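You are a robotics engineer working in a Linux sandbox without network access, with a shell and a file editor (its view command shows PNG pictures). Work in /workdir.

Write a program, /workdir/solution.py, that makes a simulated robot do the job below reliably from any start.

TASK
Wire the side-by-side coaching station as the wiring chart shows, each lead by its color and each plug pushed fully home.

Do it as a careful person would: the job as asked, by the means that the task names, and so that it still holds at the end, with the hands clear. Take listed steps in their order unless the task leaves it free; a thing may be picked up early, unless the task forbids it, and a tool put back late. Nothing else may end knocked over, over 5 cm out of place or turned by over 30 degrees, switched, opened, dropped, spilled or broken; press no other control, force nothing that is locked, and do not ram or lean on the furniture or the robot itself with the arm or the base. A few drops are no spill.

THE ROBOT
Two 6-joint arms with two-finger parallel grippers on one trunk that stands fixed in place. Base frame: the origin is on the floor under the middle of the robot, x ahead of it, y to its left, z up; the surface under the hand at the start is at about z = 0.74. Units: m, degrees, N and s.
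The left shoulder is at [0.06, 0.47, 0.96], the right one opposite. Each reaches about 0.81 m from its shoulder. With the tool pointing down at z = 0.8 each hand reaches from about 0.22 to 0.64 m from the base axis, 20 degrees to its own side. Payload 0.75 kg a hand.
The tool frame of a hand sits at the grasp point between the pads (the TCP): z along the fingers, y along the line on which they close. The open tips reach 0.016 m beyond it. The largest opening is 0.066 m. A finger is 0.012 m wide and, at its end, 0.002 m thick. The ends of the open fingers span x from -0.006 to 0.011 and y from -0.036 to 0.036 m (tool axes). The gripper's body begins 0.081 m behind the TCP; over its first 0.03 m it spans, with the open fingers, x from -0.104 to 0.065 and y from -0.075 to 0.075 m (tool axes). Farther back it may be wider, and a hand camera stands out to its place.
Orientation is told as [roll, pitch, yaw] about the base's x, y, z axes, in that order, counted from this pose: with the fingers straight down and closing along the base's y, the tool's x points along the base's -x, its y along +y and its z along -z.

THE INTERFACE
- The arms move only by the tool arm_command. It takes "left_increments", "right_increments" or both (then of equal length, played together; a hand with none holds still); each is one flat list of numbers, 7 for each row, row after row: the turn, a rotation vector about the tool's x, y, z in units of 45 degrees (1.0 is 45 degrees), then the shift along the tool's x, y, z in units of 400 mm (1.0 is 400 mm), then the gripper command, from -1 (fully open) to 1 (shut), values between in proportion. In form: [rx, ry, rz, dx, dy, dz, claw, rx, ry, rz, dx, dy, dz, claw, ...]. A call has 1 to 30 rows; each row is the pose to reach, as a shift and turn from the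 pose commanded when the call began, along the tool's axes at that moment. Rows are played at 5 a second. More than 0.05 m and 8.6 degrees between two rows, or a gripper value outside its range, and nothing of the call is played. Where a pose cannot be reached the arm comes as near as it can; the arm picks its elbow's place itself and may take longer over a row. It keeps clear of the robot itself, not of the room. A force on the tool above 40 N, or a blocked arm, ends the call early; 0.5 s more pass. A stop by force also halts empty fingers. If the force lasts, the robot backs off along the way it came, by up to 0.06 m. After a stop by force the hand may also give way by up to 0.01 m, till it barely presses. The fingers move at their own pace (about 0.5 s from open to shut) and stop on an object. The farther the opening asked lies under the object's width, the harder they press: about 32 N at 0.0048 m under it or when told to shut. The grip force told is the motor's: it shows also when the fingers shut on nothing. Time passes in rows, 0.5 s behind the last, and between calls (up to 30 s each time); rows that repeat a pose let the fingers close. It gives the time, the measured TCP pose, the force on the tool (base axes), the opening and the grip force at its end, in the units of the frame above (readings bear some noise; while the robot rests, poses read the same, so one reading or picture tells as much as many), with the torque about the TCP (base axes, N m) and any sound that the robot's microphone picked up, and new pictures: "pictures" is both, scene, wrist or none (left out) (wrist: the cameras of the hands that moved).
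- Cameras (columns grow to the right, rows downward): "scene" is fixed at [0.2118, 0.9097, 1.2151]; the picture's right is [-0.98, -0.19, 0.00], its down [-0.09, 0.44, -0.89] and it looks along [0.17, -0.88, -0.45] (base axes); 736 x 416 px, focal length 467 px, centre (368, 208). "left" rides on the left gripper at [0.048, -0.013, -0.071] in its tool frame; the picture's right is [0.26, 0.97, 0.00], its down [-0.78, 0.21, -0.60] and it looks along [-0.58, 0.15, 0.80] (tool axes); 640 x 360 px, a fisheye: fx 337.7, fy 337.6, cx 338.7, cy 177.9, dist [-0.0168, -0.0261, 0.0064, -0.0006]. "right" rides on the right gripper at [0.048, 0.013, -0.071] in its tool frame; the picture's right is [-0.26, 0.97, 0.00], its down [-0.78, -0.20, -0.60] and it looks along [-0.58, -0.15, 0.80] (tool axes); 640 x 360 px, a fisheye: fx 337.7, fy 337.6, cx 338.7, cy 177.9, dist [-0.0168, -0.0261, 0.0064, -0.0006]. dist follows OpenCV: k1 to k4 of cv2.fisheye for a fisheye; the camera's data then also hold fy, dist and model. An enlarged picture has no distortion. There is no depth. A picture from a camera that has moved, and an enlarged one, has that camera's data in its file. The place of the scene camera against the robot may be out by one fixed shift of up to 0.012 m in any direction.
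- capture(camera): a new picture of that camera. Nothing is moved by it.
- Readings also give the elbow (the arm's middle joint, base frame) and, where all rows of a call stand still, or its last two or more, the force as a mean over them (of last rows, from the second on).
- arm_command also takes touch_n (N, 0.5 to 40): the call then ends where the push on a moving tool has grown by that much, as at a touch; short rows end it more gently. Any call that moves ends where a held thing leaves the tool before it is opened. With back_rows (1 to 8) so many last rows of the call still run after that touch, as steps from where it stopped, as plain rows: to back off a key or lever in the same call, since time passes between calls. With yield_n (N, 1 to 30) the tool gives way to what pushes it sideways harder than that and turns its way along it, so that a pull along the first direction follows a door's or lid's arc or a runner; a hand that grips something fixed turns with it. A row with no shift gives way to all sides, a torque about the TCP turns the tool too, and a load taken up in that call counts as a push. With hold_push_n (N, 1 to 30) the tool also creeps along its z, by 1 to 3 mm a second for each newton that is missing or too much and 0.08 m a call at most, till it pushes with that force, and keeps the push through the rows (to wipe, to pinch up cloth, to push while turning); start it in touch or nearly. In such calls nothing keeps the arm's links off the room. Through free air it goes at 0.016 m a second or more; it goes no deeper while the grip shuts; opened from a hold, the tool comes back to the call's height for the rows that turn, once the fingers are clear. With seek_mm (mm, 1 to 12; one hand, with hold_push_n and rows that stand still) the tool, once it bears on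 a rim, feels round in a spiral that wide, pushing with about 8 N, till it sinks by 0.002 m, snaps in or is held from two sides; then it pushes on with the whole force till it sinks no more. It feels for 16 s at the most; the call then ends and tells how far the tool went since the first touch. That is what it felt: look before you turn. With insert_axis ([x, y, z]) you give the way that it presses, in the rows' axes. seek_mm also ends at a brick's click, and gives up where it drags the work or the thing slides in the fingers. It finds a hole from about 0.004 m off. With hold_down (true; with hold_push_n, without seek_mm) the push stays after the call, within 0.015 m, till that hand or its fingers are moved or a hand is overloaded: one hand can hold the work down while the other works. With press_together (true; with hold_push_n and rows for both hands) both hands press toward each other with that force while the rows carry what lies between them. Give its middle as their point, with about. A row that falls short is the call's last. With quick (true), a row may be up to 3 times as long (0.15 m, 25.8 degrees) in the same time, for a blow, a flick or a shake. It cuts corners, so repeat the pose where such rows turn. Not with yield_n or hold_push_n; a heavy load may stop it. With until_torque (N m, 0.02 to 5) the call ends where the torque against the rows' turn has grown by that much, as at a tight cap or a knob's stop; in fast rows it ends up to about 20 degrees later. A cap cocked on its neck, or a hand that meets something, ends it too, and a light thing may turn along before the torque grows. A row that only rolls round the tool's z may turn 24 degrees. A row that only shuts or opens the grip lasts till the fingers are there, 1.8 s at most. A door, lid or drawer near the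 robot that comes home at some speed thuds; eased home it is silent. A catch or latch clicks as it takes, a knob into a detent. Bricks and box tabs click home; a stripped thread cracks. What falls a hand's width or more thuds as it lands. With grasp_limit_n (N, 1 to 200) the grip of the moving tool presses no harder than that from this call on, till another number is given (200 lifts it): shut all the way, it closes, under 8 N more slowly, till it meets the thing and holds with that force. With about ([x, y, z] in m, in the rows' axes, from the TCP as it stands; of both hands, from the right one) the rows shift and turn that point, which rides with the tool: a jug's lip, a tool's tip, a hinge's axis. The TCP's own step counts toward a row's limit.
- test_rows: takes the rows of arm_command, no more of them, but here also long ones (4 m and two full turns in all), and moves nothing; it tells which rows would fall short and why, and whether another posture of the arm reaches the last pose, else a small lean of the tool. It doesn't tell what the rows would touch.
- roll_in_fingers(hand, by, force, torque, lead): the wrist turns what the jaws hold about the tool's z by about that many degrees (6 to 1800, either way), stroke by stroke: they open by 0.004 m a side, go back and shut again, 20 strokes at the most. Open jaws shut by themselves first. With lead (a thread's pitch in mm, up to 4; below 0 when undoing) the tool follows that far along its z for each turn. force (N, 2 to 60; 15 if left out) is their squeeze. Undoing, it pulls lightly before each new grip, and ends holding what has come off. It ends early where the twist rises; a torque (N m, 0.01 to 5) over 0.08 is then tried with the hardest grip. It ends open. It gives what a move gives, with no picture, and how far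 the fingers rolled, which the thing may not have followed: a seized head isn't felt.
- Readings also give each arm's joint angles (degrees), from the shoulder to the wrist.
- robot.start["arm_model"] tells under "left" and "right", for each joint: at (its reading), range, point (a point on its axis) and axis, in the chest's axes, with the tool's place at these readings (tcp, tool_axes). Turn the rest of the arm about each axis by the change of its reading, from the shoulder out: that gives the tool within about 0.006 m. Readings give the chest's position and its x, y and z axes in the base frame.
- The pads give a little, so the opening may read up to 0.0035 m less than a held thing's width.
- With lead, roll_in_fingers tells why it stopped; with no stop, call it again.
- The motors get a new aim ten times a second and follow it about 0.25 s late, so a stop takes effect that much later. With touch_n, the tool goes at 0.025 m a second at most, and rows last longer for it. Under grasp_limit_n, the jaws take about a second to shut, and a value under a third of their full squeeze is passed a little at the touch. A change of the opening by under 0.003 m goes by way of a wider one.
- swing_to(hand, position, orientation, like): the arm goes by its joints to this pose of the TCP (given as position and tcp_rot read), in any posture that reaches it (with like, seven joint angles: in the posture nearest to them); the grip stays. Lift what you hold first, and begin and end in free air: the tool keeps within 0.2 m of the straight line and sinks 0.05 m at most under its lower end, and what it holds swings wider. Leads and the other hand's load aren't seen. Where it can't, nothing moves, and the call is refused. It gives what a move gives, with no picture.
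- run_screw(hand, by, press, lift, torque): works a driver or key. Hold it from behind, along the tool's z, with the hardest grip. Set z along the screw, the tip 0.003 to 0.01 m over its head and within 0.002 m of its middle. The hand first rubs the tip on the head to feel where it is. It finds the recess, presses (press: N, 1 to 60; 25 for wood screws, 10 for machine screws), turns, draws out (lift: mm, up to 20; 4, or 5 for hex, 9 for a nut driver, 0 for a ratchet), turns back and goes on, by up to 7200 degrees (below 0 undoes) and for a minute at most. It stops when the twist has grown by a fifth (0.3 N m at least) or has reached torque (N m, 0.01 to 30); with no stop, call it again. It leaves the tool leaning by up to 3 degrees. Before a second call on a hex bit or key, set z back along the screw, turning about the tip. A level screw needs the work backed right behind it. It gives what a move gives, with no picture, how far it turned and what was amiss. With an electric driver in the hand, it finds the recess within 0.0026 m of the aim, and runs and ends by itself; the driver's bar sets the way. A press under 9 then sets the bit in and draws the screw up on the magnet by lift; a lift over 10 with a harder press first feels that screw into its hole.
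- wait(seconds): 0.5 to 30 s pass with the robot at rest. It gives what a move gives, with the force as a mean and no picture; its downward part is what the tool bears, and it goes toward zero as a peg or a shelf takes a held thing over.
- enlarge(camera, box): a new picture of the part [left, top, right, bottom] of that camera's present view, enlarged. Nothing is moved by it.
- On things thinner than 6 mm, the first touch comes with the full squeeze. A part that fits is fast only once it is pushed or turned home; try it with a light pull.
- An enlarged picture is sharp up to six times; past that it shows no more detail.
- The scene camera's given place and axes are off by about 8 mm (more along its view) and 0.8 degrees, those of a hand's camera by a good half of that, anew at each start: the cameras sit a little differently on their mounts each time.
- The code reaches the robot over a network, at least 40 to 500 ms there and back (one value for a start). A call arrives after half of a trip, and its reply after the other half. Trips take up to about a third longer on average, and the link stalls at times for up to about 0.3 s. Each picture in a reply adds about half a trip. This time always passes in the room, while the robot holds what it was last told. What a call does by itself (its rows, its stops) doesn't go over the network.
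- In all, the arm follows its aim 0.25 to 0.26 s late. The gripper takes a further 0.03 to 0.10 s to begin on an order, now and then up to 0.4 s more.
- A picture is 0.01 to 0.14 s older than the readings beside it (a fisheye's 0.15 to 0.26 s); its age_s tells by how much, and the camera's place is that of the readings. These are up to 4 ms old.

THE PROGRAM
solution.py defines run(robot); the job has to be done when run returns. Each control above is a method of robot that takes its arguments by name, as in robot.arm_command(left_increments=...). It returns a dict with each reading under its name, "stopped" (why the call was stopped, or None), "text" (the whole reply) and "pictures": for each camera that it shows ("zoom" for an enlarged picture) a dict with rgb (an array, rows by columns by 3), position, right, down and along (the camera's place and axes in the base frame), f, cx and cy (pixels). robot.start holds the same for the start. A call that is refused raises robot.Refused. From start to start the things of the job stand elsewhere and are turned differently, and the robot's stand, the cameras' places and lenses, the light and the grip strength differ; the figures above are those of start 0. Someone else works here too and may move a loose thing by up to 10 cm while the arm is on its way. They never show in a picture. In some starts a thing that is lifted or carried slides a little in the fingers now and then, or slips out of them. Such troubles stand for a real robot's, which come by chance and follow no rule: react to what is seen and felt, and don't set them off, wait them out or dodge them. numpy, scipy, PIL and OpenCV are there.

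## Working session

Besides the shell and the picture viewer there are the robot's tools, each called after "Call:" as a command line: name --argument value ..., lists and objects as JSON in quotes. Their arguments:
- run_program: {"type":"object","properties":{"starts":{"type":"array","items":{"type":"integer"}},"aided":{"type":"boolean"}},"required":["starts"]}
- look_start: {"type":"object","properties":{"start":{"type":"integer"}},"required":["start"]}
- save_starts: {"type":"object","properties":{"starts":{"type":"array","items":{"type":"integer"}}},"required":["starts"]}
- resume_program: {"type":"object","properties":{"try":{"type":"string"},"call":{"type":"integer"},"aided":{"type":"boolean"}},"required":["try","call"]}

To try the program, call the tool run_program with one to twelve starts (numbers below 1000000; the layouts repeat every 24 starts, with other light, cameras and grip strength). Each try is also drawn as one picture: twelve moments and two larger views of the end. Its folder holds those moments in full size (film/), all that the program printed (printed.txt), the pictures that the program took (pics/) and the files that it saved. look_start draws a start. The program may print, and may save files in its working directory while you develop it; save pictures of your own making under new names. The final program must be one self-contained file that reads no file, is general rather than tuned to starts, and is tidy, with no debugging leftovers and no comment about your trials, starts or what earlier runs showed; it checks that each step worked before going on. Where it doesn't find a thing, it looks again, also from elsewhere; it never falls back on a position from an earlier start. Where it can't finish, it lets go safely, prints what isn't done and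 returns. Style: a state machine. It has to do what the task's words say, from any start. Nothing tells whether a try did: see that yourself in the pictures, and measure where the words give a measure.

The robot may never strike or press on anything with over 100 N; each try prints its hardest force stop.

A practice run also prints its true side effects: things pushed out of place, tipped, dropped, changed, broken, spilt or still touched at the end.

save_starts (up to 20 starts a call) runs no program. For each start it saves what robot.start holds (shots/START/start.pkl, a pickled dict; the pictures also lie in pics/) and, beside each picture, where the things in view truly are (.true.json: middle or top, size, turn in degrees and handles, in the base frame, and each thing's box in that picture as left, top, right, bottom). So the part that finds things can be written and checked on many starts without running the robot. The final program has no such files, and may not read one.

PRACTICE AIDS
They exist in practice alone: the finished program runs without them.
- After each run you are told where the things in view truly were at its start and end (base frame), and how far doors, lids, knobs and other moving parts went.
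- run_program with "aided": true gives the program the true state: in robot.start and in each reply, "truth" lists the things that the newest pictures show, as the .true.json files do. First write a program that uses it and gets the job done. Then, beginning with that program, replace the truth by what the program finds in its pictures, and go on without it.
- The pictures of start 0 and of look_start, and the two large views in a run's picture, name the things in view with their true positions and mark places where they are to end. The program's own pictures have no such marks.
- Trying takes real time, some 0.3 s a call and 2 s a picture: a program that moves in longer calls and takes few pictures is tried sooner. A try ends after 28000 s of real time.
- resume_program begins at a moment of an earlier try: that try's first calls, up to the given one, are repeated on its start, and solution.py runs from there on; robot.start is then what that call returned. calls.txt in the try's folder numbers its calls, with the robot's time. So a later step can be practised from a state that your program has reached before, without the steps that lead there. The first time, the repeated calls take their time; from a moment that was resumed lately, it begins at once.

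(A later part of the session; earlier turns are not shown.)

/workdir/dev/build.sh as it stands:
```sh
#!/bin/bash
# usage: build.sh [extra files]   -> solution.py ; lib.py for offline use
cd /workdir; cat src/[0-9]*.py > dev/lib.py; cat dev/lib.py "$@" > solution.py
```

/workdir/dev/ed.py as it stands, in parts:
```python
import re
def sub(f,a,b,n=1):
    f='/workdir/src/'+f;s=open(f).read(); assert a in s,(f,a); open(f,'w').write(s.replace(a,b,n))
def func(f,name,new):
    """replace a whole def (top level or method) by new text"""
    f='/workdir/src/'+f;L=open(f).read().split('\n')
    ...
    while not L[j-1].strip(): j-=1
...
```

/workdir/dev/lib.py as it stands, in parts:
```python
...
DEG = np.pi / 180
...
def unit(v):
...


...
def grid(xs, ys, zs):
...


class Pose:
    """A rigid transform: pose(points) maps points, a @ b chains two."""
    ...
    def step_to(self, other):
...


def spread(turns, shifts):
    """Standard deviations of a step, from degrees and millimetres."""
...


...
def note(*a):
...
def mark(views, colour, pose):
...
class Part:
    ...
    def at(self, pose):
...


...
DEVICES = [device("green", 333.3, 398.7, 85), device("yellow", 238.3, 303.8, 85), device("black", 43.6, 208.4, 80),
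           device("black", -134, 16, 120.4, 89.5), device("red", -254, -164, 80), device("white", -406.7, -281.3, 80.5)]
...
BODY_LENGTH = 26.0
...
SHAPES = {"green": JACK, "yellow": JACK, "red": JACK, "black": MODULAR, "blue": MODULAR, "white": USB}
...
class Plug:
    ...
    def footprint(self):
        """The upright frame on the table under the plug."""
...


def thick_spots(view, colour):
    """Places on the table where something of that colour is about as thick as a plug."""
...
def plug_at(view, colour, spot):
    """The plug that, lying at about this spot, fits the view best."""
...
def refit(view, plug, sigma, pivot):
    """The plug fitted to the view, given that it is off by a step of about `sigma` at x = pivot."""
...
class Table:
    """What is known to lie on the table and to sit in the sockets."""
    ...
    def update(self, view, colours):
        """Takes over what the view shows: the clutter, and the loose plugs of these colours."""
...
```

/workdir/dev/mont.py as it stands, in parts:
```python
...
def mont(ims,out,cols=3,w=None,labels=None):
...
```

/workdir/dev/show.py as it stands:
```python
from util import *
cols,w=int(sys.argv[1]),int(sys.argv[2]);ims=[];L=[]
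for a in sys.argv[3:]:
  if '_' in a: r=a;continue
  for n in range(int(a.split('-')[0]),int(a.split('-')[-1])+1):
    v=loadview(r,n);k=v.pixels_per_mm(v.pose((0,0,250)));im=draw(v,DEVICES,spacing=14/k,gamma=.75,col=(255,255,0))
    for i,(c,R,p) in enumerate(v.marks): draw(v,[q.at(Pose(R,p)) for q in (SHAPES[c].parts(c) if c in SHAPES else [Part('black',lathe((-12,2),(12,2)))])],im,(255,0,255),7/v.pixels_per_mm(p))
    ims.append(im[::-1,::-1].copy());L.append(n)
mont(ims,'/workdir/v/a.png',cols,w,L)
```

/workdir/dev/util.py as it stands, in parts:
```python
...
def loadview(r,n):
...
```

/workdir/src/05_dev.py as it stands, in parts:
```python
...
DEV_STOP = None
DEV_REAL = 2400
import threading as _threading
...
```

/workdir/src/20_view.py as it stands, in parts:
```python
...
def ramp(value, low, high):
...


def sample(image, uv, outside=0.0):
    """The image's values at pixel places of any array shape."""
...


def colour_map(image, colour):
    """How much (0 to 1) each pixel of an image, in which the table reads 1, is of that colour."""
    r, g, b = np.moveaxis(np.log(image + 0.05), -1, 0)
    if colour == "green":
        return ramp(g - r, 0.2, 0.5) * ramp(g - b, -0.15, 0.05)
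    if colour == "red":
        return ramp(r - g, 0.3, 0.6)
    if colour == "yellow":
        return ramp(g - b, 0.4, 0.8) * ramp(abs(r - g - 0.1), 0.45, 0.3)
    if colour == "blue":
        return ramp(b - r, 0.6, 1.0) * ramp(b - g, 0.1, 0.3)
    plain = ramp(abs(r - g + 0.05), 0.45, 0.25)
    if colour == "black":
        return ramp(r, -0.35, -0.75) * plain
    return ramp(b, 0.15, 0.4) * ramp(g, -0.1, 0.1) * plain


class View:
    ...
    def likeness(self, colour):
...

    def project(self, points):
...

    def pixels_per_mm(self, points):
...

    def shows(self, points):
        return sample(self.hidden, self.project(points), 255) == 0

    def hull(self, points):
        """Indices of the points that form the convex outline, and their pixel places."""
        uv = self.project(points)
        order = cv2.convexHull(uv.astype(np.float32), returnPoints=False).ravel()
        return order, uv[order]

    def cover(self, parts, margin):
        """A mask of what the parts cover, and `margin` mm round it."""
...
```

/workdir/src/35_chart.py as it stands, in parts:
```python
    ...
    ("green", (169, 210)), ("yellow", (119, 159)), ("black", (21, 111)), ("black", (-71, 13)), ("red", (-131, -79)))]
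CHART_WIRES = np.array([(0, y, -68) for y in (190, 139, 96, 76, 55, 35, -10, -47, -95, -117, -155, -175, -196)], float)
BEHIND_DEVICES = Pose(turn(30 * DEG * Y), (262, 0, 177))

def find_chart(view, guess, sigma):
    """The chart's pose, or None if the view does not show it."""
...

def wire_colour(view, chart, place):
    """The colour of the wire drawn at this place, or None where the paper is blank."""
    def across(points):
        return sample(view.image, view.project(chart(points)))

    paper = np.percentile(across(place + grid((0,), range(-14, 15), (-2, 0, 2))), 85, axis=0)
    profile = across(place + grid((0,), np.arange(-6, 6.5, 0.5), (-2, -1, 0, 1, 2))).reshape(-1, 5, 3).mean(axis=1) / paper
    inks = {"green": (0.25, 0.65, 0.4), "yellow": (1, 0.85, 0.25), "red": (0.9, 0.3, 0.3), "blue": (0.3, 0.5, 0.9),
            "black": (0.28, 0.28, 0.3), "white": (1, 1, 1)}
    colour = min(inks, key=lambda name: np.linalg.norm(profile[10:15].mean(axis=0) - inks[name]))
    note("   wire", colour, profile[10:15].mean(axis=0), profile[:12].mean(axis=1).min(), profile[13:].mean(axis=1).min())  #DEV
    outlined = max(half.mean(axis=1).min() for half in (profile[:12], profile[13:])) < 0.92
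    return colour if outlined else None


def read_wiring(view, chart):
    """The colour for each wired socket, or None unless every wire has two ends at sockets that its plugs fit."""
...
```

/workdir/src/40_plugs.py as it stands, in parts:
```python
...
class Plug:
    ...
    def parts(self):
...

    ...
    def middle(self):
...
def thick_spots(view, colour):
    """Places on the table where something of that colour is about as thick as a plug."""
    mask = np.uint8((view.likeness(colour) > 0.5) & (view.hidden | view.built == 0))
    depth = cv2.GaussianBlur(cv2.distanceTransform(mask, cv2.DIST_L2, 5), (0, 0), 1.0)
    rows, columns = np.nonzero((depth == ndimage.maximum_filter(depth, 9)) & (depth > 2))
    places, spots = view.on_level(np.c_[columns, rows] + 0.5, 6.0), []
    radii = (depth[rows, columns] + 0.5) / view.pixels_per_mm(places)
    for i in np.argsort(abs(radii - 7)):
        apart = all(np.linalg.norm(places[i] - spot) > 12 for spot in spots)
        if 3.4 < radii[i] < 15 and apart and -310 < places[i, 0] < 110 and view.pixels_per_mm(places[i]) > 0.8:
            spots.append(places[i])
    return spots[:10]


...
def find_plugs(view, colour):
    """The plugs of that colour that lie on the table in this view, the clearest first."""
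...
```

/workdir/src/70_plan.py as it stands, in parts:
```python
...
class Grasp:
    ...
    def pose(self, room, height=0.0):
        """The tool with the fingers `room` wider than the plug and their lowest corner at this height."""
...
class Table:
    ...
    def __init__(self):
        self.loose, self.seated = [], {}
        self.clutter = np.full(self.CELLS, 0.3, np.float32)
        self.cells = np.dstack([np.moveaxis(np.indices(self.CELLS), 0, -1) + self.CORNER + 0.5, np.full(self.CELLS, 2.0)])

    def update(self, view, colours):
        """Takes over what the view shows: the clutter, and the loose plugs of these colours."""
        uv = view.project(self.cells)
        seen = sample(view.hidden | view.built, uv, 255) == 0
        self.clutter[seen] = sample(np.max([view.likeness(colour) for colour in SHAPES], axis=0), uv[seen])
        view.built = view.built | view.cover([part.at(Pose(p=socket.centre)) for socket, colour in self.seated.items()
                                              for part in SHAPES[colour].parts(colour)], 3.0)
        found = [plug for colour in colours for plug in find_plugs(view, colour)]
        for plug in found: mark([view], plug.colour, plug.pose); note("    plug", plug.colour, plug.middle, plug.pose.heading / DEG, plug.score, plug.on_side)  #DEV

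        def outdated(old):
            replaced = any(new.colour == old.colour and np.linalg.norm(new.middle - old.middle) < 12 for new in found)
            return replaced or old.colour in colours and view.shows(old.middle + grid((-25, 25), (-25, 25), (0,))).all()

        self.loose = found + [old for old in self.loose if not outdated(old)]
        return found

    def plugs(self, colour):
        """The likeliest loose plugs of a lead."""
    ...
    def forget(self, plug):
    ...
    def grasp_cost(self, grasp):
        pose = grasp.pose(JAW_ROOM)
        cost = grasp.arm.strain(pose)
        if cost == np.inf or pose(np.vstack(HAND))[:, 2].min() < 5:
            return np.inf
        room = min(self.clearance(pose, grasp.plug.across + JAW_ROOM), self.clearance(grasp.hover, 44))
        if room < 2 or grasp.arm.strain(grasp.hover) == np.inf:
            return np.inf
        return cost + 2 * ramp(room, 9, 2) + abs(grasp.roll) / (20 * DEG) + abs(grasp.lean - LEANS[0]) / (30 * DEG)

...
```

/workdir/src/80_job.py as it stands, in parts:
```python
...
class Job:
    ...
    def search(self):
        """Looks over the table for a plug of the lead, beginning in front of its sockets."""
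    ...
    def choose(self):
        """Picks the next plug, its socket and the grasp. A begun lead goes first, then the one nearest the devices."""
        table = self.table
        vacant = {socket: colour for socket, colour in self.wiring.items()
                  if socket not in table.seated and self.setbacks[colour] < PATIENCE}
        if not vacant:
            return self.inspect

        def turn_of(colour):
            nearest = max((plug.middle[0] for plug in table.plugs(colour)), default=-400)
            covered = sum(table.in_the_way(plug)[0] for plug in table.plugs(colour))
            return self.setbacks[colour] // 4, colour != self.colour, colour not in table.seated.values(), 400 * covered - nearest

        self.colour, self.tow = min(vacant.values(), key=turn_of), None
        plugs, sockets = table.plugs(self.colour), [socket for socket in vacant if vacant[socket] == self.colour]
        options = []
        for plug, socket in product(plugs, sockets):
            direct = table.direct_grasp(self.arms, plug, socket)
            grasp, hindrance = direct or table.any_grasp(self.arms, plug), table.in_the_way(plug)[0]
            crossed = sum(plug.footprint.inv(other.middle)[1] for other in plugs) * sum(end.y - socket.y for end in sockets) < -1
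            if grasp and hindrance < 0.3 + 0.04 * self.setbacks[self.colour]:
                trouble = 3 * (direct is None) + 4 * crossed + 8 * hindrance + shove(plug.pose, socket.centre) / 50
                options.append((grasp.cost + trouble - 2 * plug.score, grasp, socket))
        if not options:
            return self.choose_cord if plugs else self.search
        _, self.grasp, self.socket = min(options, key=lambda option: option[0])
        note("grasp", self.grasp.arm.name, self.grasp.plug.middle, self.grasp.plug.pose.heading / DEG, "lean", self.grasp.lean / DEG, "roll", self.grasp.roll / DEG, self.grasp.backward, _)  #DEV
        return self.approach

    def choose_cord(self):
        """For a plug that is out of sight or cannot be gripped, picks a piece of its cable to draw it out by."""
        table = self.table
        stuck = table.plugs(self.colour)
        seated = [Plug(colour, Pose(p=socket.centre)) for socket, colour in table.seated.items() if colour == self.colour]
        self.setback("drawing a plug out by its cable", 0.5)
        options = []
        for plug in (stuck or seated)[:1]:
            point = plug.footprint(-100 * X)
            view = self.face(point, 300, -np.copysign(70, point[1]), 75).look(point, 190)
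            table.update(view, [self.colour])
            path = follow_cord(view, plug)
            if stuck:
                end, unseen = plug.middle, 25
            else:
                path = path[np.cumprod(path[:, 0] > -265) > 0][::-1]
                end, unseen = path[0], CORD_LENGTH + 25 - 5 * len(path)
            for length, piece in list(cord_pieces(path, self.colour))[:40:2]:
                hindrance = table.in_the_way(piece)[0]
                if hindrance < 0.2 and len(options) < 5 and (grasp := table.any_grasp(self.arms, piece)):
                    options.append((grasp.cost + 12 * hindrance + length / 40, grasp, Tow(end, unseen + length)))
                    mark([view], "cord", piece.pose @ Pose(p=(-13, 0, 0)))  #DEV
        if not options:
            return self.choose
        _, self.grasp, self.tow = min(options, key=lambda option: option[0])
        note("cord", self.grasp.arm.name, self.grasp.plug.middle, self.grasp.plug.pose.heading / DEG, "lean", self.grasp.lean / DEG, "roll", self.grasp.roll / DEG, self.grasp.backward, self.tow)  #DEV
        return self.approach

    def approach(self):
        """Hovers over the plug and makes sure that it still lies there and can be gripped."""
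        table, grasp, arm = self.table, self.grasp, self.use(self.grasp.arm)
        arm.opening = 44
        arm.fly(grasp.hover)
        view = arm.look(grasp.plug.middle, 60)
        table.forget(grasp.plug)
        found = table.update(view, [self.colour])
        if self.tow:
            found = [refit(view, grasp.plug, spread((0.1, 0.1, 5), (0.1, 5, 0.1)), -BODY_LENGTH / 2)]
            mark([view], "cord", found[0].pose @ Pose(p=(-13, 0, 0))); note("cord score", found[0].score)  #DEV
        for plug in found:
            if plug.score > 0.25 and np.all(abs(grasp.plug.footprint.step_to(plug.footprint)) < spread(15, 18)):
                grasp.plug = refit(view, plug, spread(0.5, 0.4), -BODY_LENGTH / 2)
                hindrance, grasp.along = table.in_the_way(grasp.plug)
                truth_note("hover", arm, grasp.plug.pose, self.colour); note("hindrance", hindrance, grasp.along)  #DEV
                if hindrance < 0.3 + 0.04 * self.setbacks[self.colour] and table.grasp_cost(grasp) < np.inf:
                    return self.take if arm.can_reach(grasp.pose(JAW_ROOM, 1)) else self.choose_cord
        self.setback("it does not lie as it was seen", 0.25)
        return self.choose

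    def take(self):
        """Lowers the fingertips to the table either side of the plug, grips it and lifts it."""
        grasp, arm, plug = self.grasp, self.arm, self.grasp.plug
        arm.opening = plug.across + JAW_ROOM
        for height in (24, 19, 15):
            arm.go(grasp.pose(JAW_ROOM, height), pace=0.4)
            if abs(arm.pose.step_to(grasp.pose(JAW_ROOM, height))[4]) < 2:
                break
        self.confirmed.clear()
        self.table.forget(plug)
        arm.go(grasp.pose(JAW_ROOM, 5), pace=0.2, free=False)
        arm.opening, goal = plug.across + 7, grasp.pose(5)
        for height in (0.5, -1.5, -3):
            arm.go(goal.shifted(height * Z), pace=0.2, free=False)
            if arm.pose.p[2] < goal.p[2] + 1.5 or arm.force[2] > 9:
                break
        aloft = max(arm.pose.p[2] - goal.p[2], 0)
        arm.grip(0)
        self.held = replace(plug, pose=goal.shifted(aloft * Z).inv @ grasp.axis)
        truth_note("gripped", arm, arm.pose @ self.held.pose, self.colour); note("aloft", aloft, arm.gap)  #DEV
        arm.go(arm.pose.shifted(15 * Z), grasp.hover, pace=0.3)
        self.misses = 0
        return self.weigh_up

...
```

View /workdir/v/a.png

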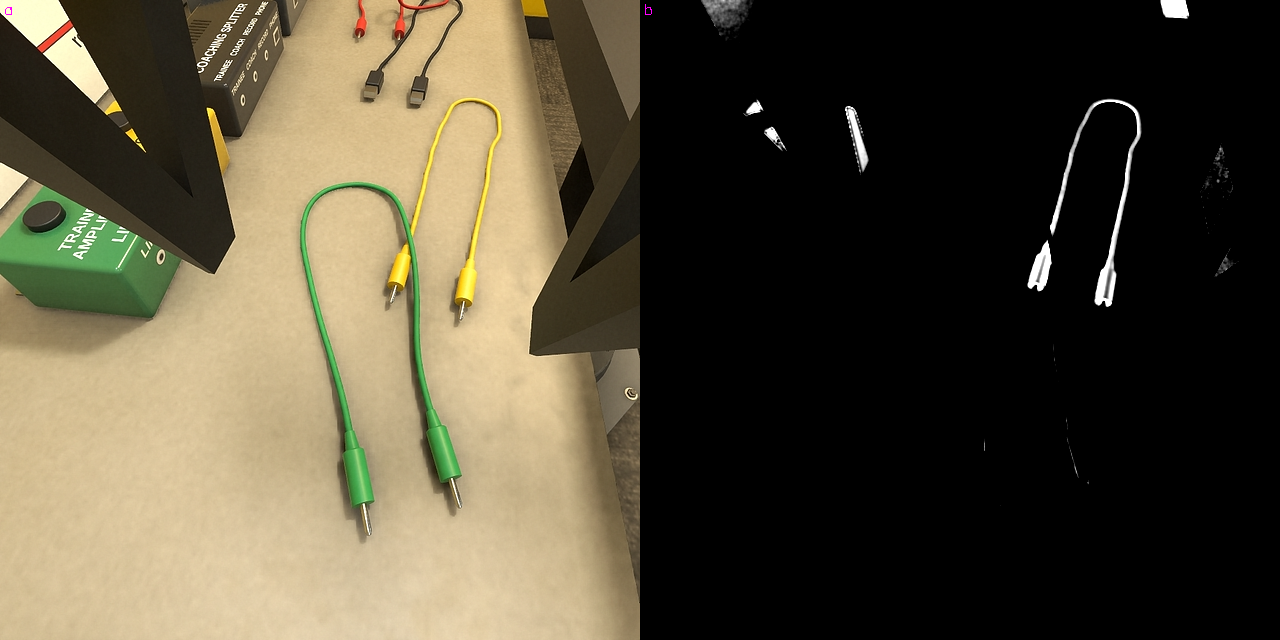

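```bash
cd /workdir/dev; cat > /tmp/e.py <<'E'
from ed import *
sub('20_view.py','ramp(g - b, 0.4, 0.8)','ramp(g - b, 0.3, 0.65)')
sub('40_plugs.py','''    depth = cv2.GaussianBlur(cv2.distanceTransform(mask''','''    mask = cv2.morphologyEx(mask, cv2.MORPH_CLOSE, np.ones((3, 3)))
    depth = cv2.GaussianBlur(cv2.distanceTransform(mask''')
func('35_chart.py','wire_colour','''
def wire_colour(view, chart, place):
    """The colour of the wire drawn at this place, or None where the paper is blank."""
    def across(offsets):
        points = place + grid((0,), offsets, range(-2, 3))
        return sample(view.image, view.project(chart(points))).reshape(-1, 5, 3).mean(axis=1)

    offsets, paper = np.arange(-7, 7.5, 0.5), np.percentile(across(range(-14, 15)), 85, axis=0)
    inked = offsets[(across(offsets) / paper).min(axis=1) < 0.85]
    if len(inked) < 2:
        return None
    ink = across((inked[0] + inked[-1]) / 2 + np.array([-0.5, 0, 0.5])).mean(axis=0) / paper
    note("   wire", ink, inked[0], inked[-1])  #DEV
    return min(INKS, key=lambda colour: np.linalg.norm(ink - INKS[colour]))
''')
sub('35_chart.py','BEHIND_DEVICES =','''INKS = {"green": (0.3, 0.65, 0.4), "yellow": (1, 0.85, 0.25), "red": (0.85, 0.3, 0.25), "blue": (0.25, 0.45, 0.85),
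        "black": (0.2, 0.2, 0.2), "white": (0.95, 0.95, 0.95)}
BEHIND_DEVICES =''')
E
PYTHONPATH=. python /tmp/e.py; bash build.sh; cat > t9.py <<'E'
from util import *
import re
for s in (0,3,4,15,16,17,21,22):
    r=f'011_start{s}';t=Table();t0=time.time()
    v=loadview(r,11);g=BEHIND_DEVICES
    ch=find_chart(v,g,spread((3,1,5),(25,80,10)));v=loadview(r,12);ch=find_chart(v,ch,spread(1,5))
    L=[];lib.note=lambda *a:L.append(a);w=read_wiring(v,ch);print(s,w is not None,[(a[2],a[3]) and float((a[2]+a[3])/2) for a in L],'worst',max(min(np.linalg.norm(a[1]-i) for i in INKS.values()) for a in L).round(2))
    t0=time.time()
    for n in range(13,18):
        v=loadview(r,n);v.built=v.cover(DEVICES,2.0);t.update(v,SHAPES)
    print('  ',round(time.time()-t0,1),' '.join(c+':'+','.join('(%d %d %.2f)'%(*p.middle[:2],p.score) for p in t.loose if p.colour==c) for c in SHAPES))
E
python t9.py
```

```text
0 True [-3.25, -0.25, -0.25, -0.75, 0.0, -0.5, -1.0, 0.5, 1.0, 1.25, 2.0, 1.5] worst 0.15
   8.9 green:(-193 461 0.69),(-148 477 0.66) yellow:(-159 343 0.70),(-206 351 0.67) red:(-81 -10 0.70),(-129 -11 0.59),(-119 -98 0.60) black:(-160 112 0.59),(-113 108 0.57) blue:(-155 -224 0.65),(-107 -229 0.63) white:(-109 -300 0.56),(-61 -303 0.48)
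3 True [-1.0, 1.25, 0.0, -0.5, 0.0, -0.5, -1.0, 0.5, 0.75, 1.25, 2.0, 2.0] worst 0.15
   9.9 green:(-139 489 0.72),(-97 466 0.70) yellow:(-18 444 0.73),(24 465 0.72),(-16 371 0.51),(-5 391 0.40) red:(-133 3 0.72),(-93 -6 0.75) black:(-249 37 0.50),(-202 47 0.49) blue:(-92 -181 0.52),(-50 -203 0.62) white:(-220 -216 0.57),(-176 -235 0.39)
4 True [-0.5, 1.25, 0.25, -0.25, 0.25, -0.25, -1.0, 0.5, 1.0, 1.75, 2.75, 2.75] worst 0.15
   9.5 green:(-100 252 0.64),(-53 260 0.64) yellow:(-63 445 0.74),(-103 418 0.73),(31 325 0.42) red: black:(-203 13 0.47),(-153 7 0.45) blue:(-81 -190 0.47) white:
15 True [-1.0, 1.25, 0.5, 0.0, 0.5, 0.0, -0.75, 0.5, 0.75, 1.25, 2.0, 2.0] worst 0.13
   10.9 green:(-243 254 0.63),(-195 253 0.62) yellow:(-72 267 0.74),(-120 265 0.73) red:(-60 27 0.73),(-107 36 0.67) black:(-251 49 0.44),(-204 57 0.43) blue:(-95 -254 0.62),(-143 -265 0.53) white:(-275 -239 0.49),(-204 -229 0.49)
16 True [-1.75, 0.75, 0.25, -0.25, 0.0, -0.25, -1.0, 0.5, 0.5, 1.25, 2.0, 1.5] worst 0.16
   11.6 green:(-194 436 0.63),(-234 410 0.62) yellow:(-101 368 0.76),(-54 369 0.75) red:(-52 5 0.62) black:(-158 50 0.52),(-206 49 0.49) blue:(-144 -206 0.41),(-103 -179 0.40) white:(-55 -312 0.62),(-105 -316 0.55)
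17 True [-1.0, 1.25, 0.5, -0.25, 0.25, 0.0, -1.0, 0.5, 0.75, 1.0, 2.0, 1.75] worst 0.14
   9.8 green:(-193 286 0.55),(-234 260 0.53) yellow:(-22 463 0.70),(21 443 0.66),(-291 -355 0.50) red:(-56 5 0.62),(-97 29 0.61) black:(-207 -26 0.44) blue:(-51 -272 0.54) white:(-245 -164 0.48)
21 True [-0.75, 0.75, 0.0, -0.75, -0.5, -0.75, -1.5, 0.0, 0.75, 1.5, 2.75, 2.75] worst 0.16
   11.4 green:(-201 391 0.64),(-244 374 0.62) yellow:(-67 450 0.74),(-20 457 0.72),(-263 408 0.41),(-263 389 0.39) red:(-45 44 0.66),(-91 31 0.65) black:(-205 23 0.57),(-166 51 0.56) blue: white:
22 True [-3.0, -0.25, -0.5, -0.75, 0.0, -0.5, -1.0, 0.5, 1.0, 1.25, 2.0, 1.75] worst 0.15
   10.5 green:(-49 437 0.72),(-89 472 0.72) yellow:(-93 357 0.75),(-42 358 0.72) red:(-27 93 0.70),(-71 74 0.66) black:(-106 -45 0.43),(-96 -211 0.42) blue:(-95 -222 0.43) white:(-172 -169 0.39)
```

```bash
cd /workdir/dev; python - <<'E'
from ed import *
sub('35_chart.py','(190, 139, 96, 76, 55, 35, -10, -47, -95, -117, -155, -175, -196)','(189, 140, 96, 76, 55, 35, -11, -47, -94, -116, -153, -173, -194)')
E
python show.py 5 400 011_start4 13-17 011_start21 13-17 011_start22 13-17
```

```text
(no output)
```

View /workdir/v/a.png

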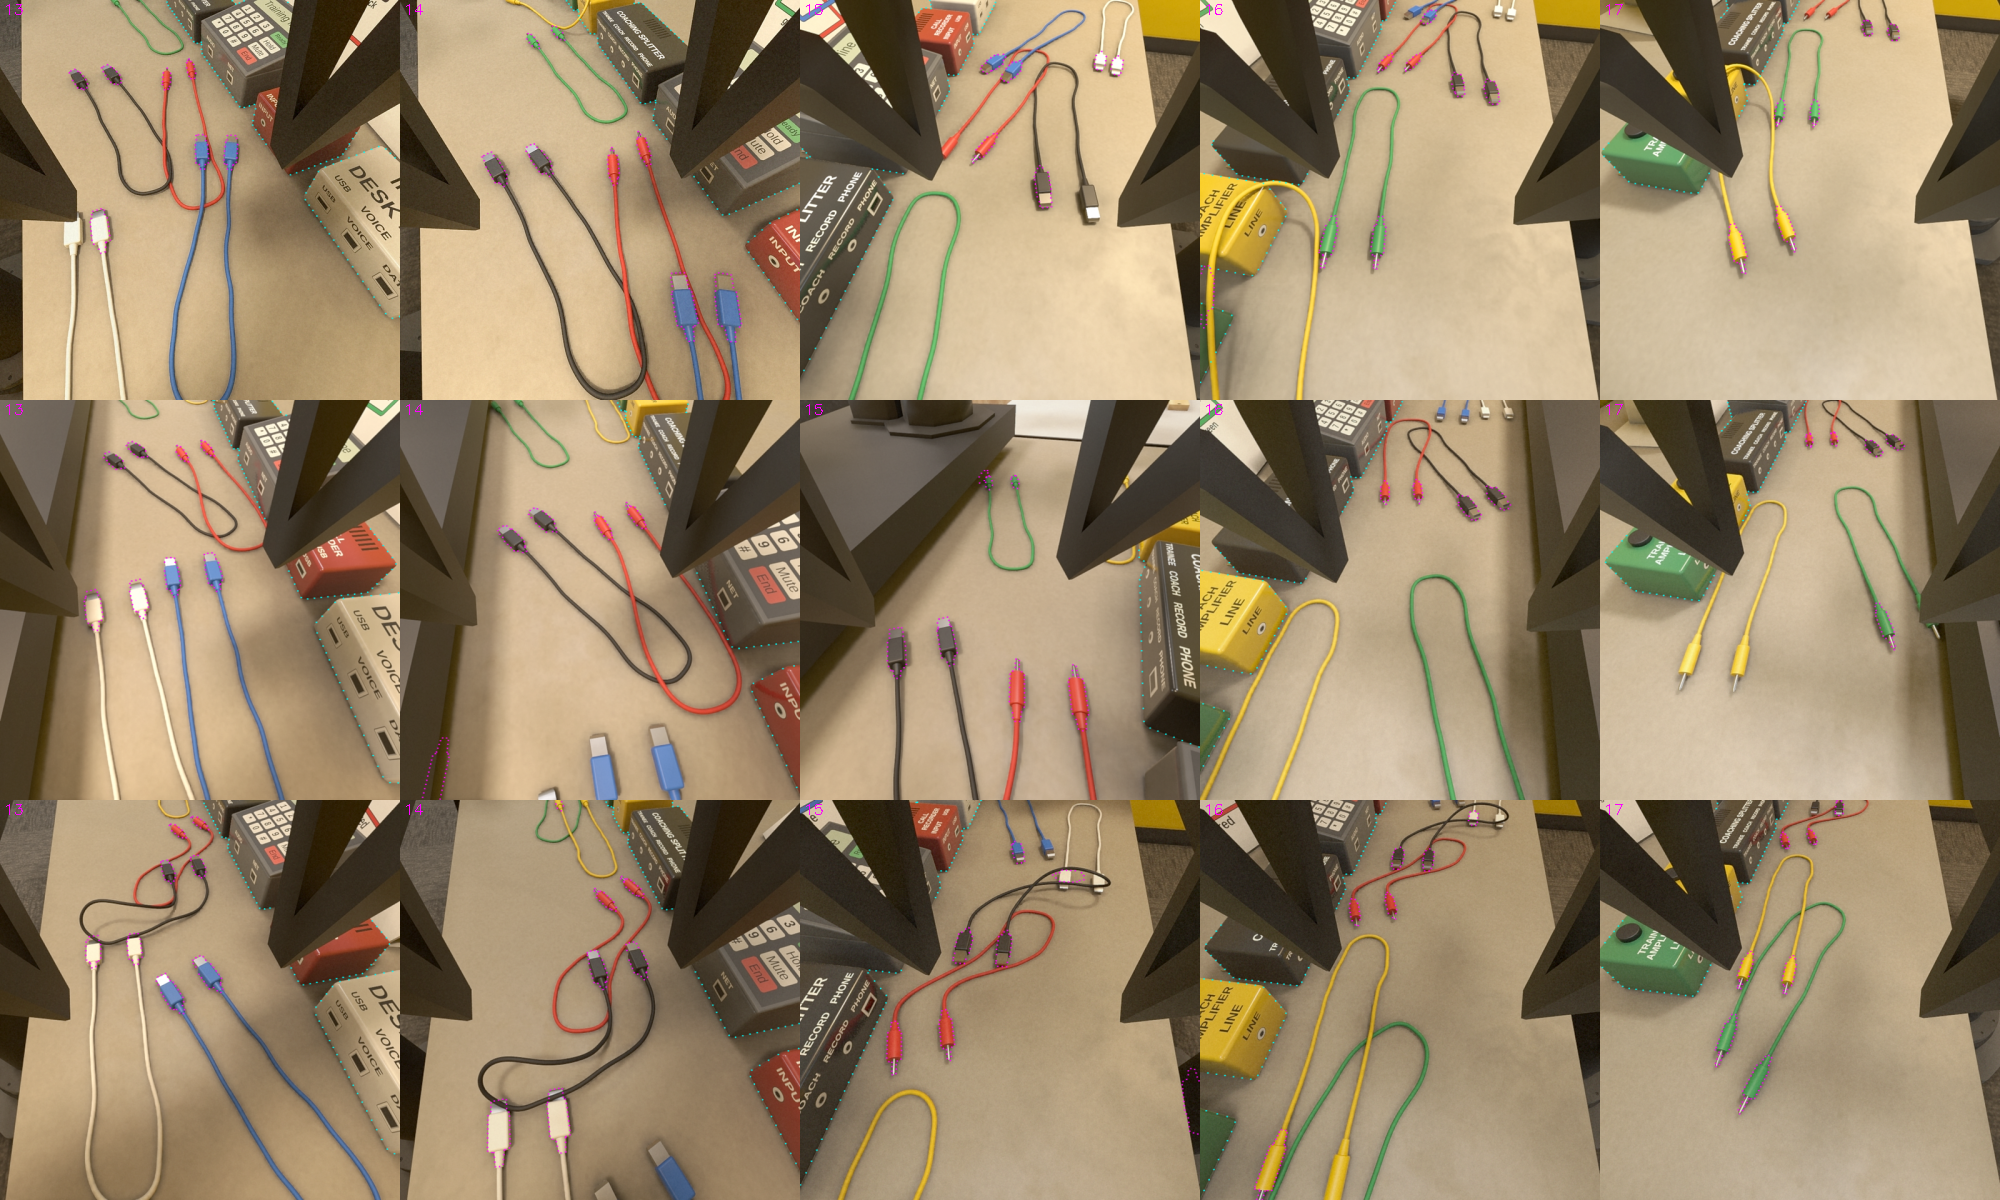

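```bash
cd /workdir/dev; python - <<'E'
from ed import *
sub('20_view.py','''    def shows(self, points):
        return sample(self.hidden, self.project(points), 255) == 0
''','''    def shows(self, points):
        return sample(self.hidden, self.project(points), 255) == 0

    def shows_well(self, points):
        """Which of these places on the table are in plain sight, near enough and not seen too flat."""
        detail = self.pixels_per_mm(points) * unit(self.pose.p - points)[..., 2]
        return (sample(self.hidden | self.built, self.project(points), 255) == 0) & (detail > 0.85)
''')
sub('20_view.py','ramp(abs(r - g - 0.1), 0.45, 0.3)','ramp(abs(r - g - 0.1), 0.45, 0.3) * ramp(r, -0.7, -0.4)')
sub('40_plugs.py','view.pixels_per_mm(places[i]) > 0.8','view.shows_well(places[i])')
func('70_plan.py','update','''
    def update(self, view, colours):
        """Takes over what the view shows: the clutter, and the loose plugs of these colours."""
        seen = view.shows_well(self.cells)
        self.clutter[seen] = sample(np.max([view.likeness(colour) for colour in SHAPES], axis=0), view.project(self.cells[seen]))
        view.built = view.built | view.cover([part.at(Pose(p=socket.centre)) for socket, colour in self.seated.items()
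                                              for part in SHAPES[colour].parts(colour)], 3.0)
        found = [plug for colour in colours for plug in find_plugs(view, colour)]
        for plug in found: mark([view], plug.colour, plug.pose); note("    plug", plug.colour, plug.middle, plug.pose.heading / DEG, plug.score, plug.on_side)  #DEV

        def outdated(old):
            body = old.pose(grid(range(-22, 0, 4), (-3, 3), (0,)))
            gone = view.shows_well(body).all() and sample(view.likeness(old.colour), view.project(body)).mean() < 0.25
            return gone or any(new.colour == old.colour and np.linalg.norm(new.middle - old.middle) < 12 for new in found)

        self.loose = found + [old for old in self.loose if not outdated(old)]
        return found
''')
sub('80_job.py','''            table.update(view, [self.colour])
            path =''','''            table.forget(plug)
            table.update(view, [self.colour])
            path =''')
E
bash build.sh; python t9.py
```

```text
0 True [-2.25, -1.25, -0.25, -0.75, 0.0, -0.5, 0.0, 0.5, 0.0, 0.25, 0.0, -0.5] worst 0.17
   5.5 green:(-193 461 0.69),(-148 477 0.66) yellow:(-159 344 0.72),(-206 351 0.67) red:(-82 -9 0.76),(-130 -11 0.69) black:(-113 107 0.64),(-160 111 0.58) blue:(-155 -224 0.65),(-107 -229 0.63) white:(-109 -300 0.56),(-61 -303 0.48)
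3 True [0.0, 0.25, 0.0, -0.5, 0.0, -0.5, 0.0, 0.5, -0.25, 0.25, 0.0, 0.0] worst 0.17
   5.1 green:(-139 489 0.72),(-97 466 0.70) yellow:(-18 444 0.73),(24 465 0.72),(-17 370 0.49),(-7 390 0.41) red:(-94 -6 0.74),(-133 2 0.73) black:(-202 45 0.63),(-249 36 0.58) blue:(-50 -202 0.66),(-92 -179 0.66) white:(-219 -213 0.54),(-176 -233 0.52)
4 True [0.5, 0.25, 0.25, -0.25, 0.25, -0.25, 0.0, 0.5, 0.0, 0.75, 0.75, 0.75] worst 0.16
   4.9 green:(-53 260 0.69),(-100 253 0.64) yellow:(-63 445 0.74),(-103 418 0.73),(33 323 0.40) red:(-78 -36 0.72),(-34 -26 0.78) black:(-153 2 0.41) blue:(-48 -201 0.63),(-81 -187 0.61) white:(-213 -237 0.60)
15 True [0.0, 0.25, 0.5, 0.0, 0.5, 0.0, 0.25, 0.5, -0.25, 0.25, 0.0, 0.0] worst 0.14
   5.7 green:(-243 254 0.63),(-195 253 0.62) yellow:(-72 267 0.74),(-120 265 0.73) red:(-60 28 0.75),(-107 39 0.74) black:(-252 49 0.51) blue:(-95 -253 0.62),(-143 -263 0.51) white:(-204 -225 0.56)
16 True [-0.75, -0.25, 0.25, -0.25, 0.0, -0.25, 0.0, 0.5, -0.5, 0.25, 0.0, -0.5] worst 0.17
   6.4 green:(-194 436 0.63),(-234 410 0.62) yellow:(-101 368 0.76),(-54 369 0.75) red:(-52 5 0.76),(-92 -23 0.70) black:(-158 48 0.56),(-206 47 0.49) blue:(-144 -205 0.67),(-102 -180 0.55) white:(-55 -312 0.62),(-105 -316 0.55)
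17 True [0.0, 0.25, 0.5, -0.25, 0.25, 0.0, 0.0, 0.5, -0.25, 0.0, 0.0, -0.25] worst 0.15
   5.7 green:(-193 286 0.55),(-234 260 0.53) yellow:(-22 463 0.70),(21 444 0.66) red:(-96 29 0.70),(-55 6 0.69) black:(-160 -27 0.64),(-208 -32 0.57) blue:(-96 -256 0.64),(-51 -272 0.56) white:(-197 -175 0.68),(-243 -162 0.65)
21 True [0.25, -0.25, 0.0, -0.75, -0.5, -0.75, -0.5, 0.0, -0.25, 0.5, 0.75, 0.75] worst 0.16
   5.3 green:(-201 391 0.64) yellow:(-67 450 0.74),(-20 457 0.72) red:(-92 32 0.79),(-46 45 0.78) black:(-166 49 0.63),(-205 21 0.50) blue:(-137 -213 0.66),(-89 -211 0.60) white:(-177 -234 0.65),(-224 -241 0.53)
22 True [-2.0, -1.25, -0.5, -0.75, 0.0, -0.5, 0.0, 0.5, 0.0, 0.25, 0.0, -0.25] worst 0.16
   5.5 green:(-49 437 0.72),(-89 472 0.72) yellow:(-93 357 0.75),(-42 358 0.74) red:(-27 93 0.75),(-71 75 0.74) black:(-60 -31 0.60),(-107 -34 0.51) blue:(-140 -238 0.61),(-94 -222 0.59) white:(-172 -167 0.66),(-221 -166 0.60)
```

```bash
cd /workdir/dev; cat > t8.py <<'E'
from util import *
ims=[]
for a in sys.argv[1:]:
    r,n,c,x,y=a.split(',');n=int(n);P=np.array([float(x),float(y),6])
    v=loadview(r,n);v.built=v.cover(DEVICES,2.0)
    for s in thick_spots(v,c):
        p=plug_at(v,c,s);print(r,n,s,p.middle,round(p.pose.heading/DEG),round(p.score,2))
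    u=np.int32(v.project(P));k=int(60*v.pixels_per_mm(P));S=np.s_[max(u[1]-k,0):u[1]+k,max(u[0]-k,0):u[0]+k]
    print(np.log(sample(v.even,v.project(P+grid((0,),(-5,0,5),(0,))))+.05).tolist())
    ims+=[v.rgb[S][::-1,::-1,::-1].copy(),cv2.cvtColor(np.uint8(255*v.likeness(c))[S][::-1,::-1].copy(),cv2.COLOR_GRAY2BGR)]
mont([cv2.resize(i,(360,360)) for i in ims],'/workdir/v/a.png',4,360,list(range(len(ims))))
E
python t8.py 011_start4,15,black,-203,10 011_start15,15,black,-204,57
```

```text
011_start4 15 [-151.82    3.29    6.  ] [-153.67    2.97    6.5 ] 106 0.41
011_start4 15 [-196.27   14.39    6.  ] [-200.66   14.51    6.5 ] 102 0.31
011_start4 15 [-197.75   -8.4     6.  ] [-200.9    -6.34    6.5 ] 108 0.29
011_start4 15 [20.47 23.66  6.  ] [16.44 15.06  6.5 ] -147 0.39
011_start4 15 [-144.91  -24.17    6.  ] [-150.99  -13.87    6.5 ] 104 0.31
011_start4 15 [-203.2    37.13    6.  ] [-200.85   14.6     6.5 ] 102 0.31
[[-0.37017303705215454, -0.38219204545021057, -0.35402828454971313], [-0.34885984659194946, -0.35986652970314026, -0.33238425850868225], [-0.33475151658058167, -0.34518203139305115, -0.31258249282836914]]
011_start15 15 [-200.03   38.34    6.  ] [-203.14   41.61    6.5 ] 103 0.32
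011_start15 15 [-245.97   59.08    6.  ] [-252.07   62.93    6.5 ] -71 0.36
011_start15 15 [-196.35   55.71    6.  ] [-201.69   61.04    6.5 ] 100 0.28
011_start15 15 [20.04 23.66  6.  ] [15.97 14.42  6.5 ] -151 0.18
011_start15 15 [-196.24   20.09    6.  ] [-191.63   20.91    6.5 ] -71 0.3
011_start15 15 [-243.06    7.58    6.  ] [-248.4     9.01    6.5 ] 115 0.4
[[-0.31293898820877075, -0.32517296075820923, -0.29796651005744934], [-0.2980301082134247, -0.30827534198760986, -0.2839590311050415], [-0.2884543240070343, -0.301649808883667, -0.2736101448535919]]
```

View /workdir/v/a.png

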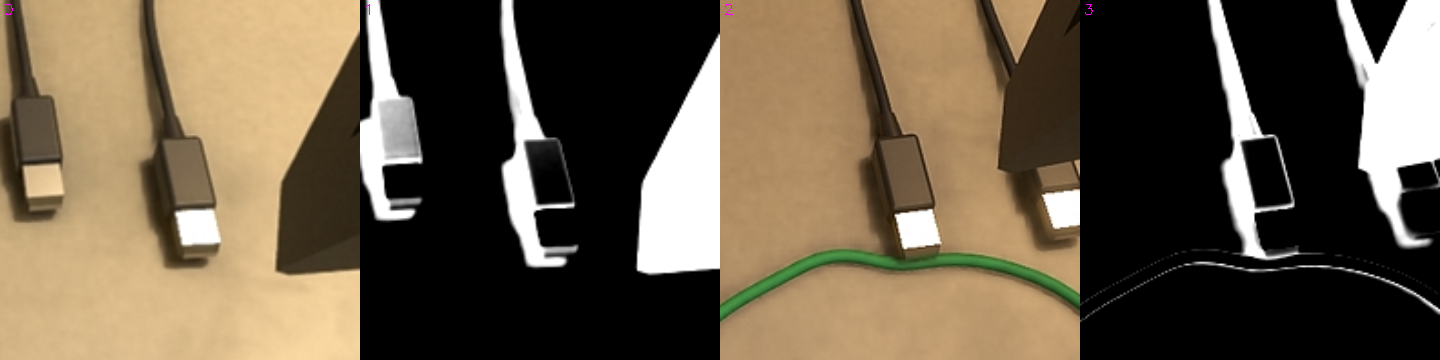

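```bash
cd /workdir/dev; python - <<'E'
from ed import *
sub('70_plan.py','grid(range(-22, 0, 4), (-3, 3), (0,))','grid(range(-34, 0, 4), (-2, 2), (0,))')
sub('70_plan.py','.mean() < 0.25\n','.mean() < 0.2\n')
sub('70_plan.py','''        self.loose, self.seated = [], {}
''','''        self.loose, self.seated = [], {}
        self.random, self.whim = np.random.default_rng(0), 0.0  # whim: how much chance varies the choice of grasp
''')
sub('70_plan.py','''        return cost + 2 * ramp(room, 9, 2) + abs''','''        cost += self.whim * self.random.random()
        return cost + 2 * ramp(room, 9, 2) + abs''')
sub('80_job.py','''        plugs, sockets = table.plugs''','''        table.whim = min(self.setbacks[self.colour] / 2, 2)
        plugs, sockets = table.plugs''')
sub('80_job.py','''        found = table.update(view, [self.colour])
        if self.tow:
            found = [refit(view, grasp.plug, spread((0.1, 0.1, 5), (0.1, 5, 0.1)), -BODY_LENGTH / 2)]
            mark([view], "cord", found[0].pose @ Pose(p=(-13, 0, 0))); note("cord score", found[0].score)  #DEV
        for plug in found:
            if plug.score > 0.25 and np.all(abs(grasp.plug.footprint.step_to(plug.footprint)) < spread(15, 18)):
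''','''        found = [plug for plug in table.update(view, [self.colour]) if not self.tow]
        for plug in found + [refit(view, grasp.plug, spread((0.1, 0.1, 4), (3, 4, 0.1)), -BODY_LENGTH / 2)]:
            if plug not in found: mark([view], "cord", plug.pose @ Pose(p=(-13, 0, 0))); note("refit score", plug.score)  #DEV
            if plug.score > 0.25 and np.all(abs(grasp.plug.footprint.step_to(plug.footprint)) < spread(15, 18)):
''')
E
cat > ins.py <<'E'
import sys,re,glob
def short(b): return re.sub(r'(\d\.\d)\d+',r'\1',b).replace('[ ','[').replace(' ]',']')
for r in sys.argv[1:]:
  for d in sorted(glob.glob(f'/workdir/runs/{r}')):
    print('\n#####',d.split('/')[-1],end='')
    for l in open(d+'/log.txt'):
        t=l[:6].strip();b=' '.join(l[7:].split());o=''
        if b.startswith(('grasp','cord left','cord right')):
            g=re.sub(r'\.\d*','',b.split('False')[0].split('True')[0]).replace('grasp ','').replace('left','L').replace('right','R').replace('lean ','l').replace('roll ','r').replace('[ ','[').replace(' ]',']')+' B'*('True' in b)
        if b.startswith('== approach'): o=f'\n{float(t):4.0f} {b.split()[2][:4]} {b.split()[-2][:4]} {g}'
        if b.startswith('in hand'): v=[float(x) for x in re.findall(r'-?\d+\.\d*',b)];o=f'|h{v[0]:.2f} p{v[2]:.0f} x{v[4]:.1f}'
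        if b.startswith(('== insert','== press')): t0=float(t)
        if b.startswith(('== press','== put_down','== search','== recover')): o=' <'+b.split()[1]+'>'
        if 'hold_push_n' in b:
            m=re.search(r'touch: (\[.*?\])',b);o=f" {float(t)-t0:.0f}s{'/%.1f'%(1000*eval(m.group(1))[0]) if m else ''}{' SNAP' if 'snap' in b.partition('heard')[2] else ''}{' '+b.split('hand): ')[-1][:14] if 'stopped' in b else ''}";t0=float(t)
        if b.startswith('!!'): o=f' !!({t}) '+b[3:90]
        if b.startswith('WATCH'): o=b
        print(o,end='')
    print('\n end',t)
E
cd ..; bash dev/build.sh; sed -i 's/^DEV_REAL = 2400/DEV_REAL = 3300/' src/05_dev.py; bash dev/build.sh
```

```text
(no output)
```

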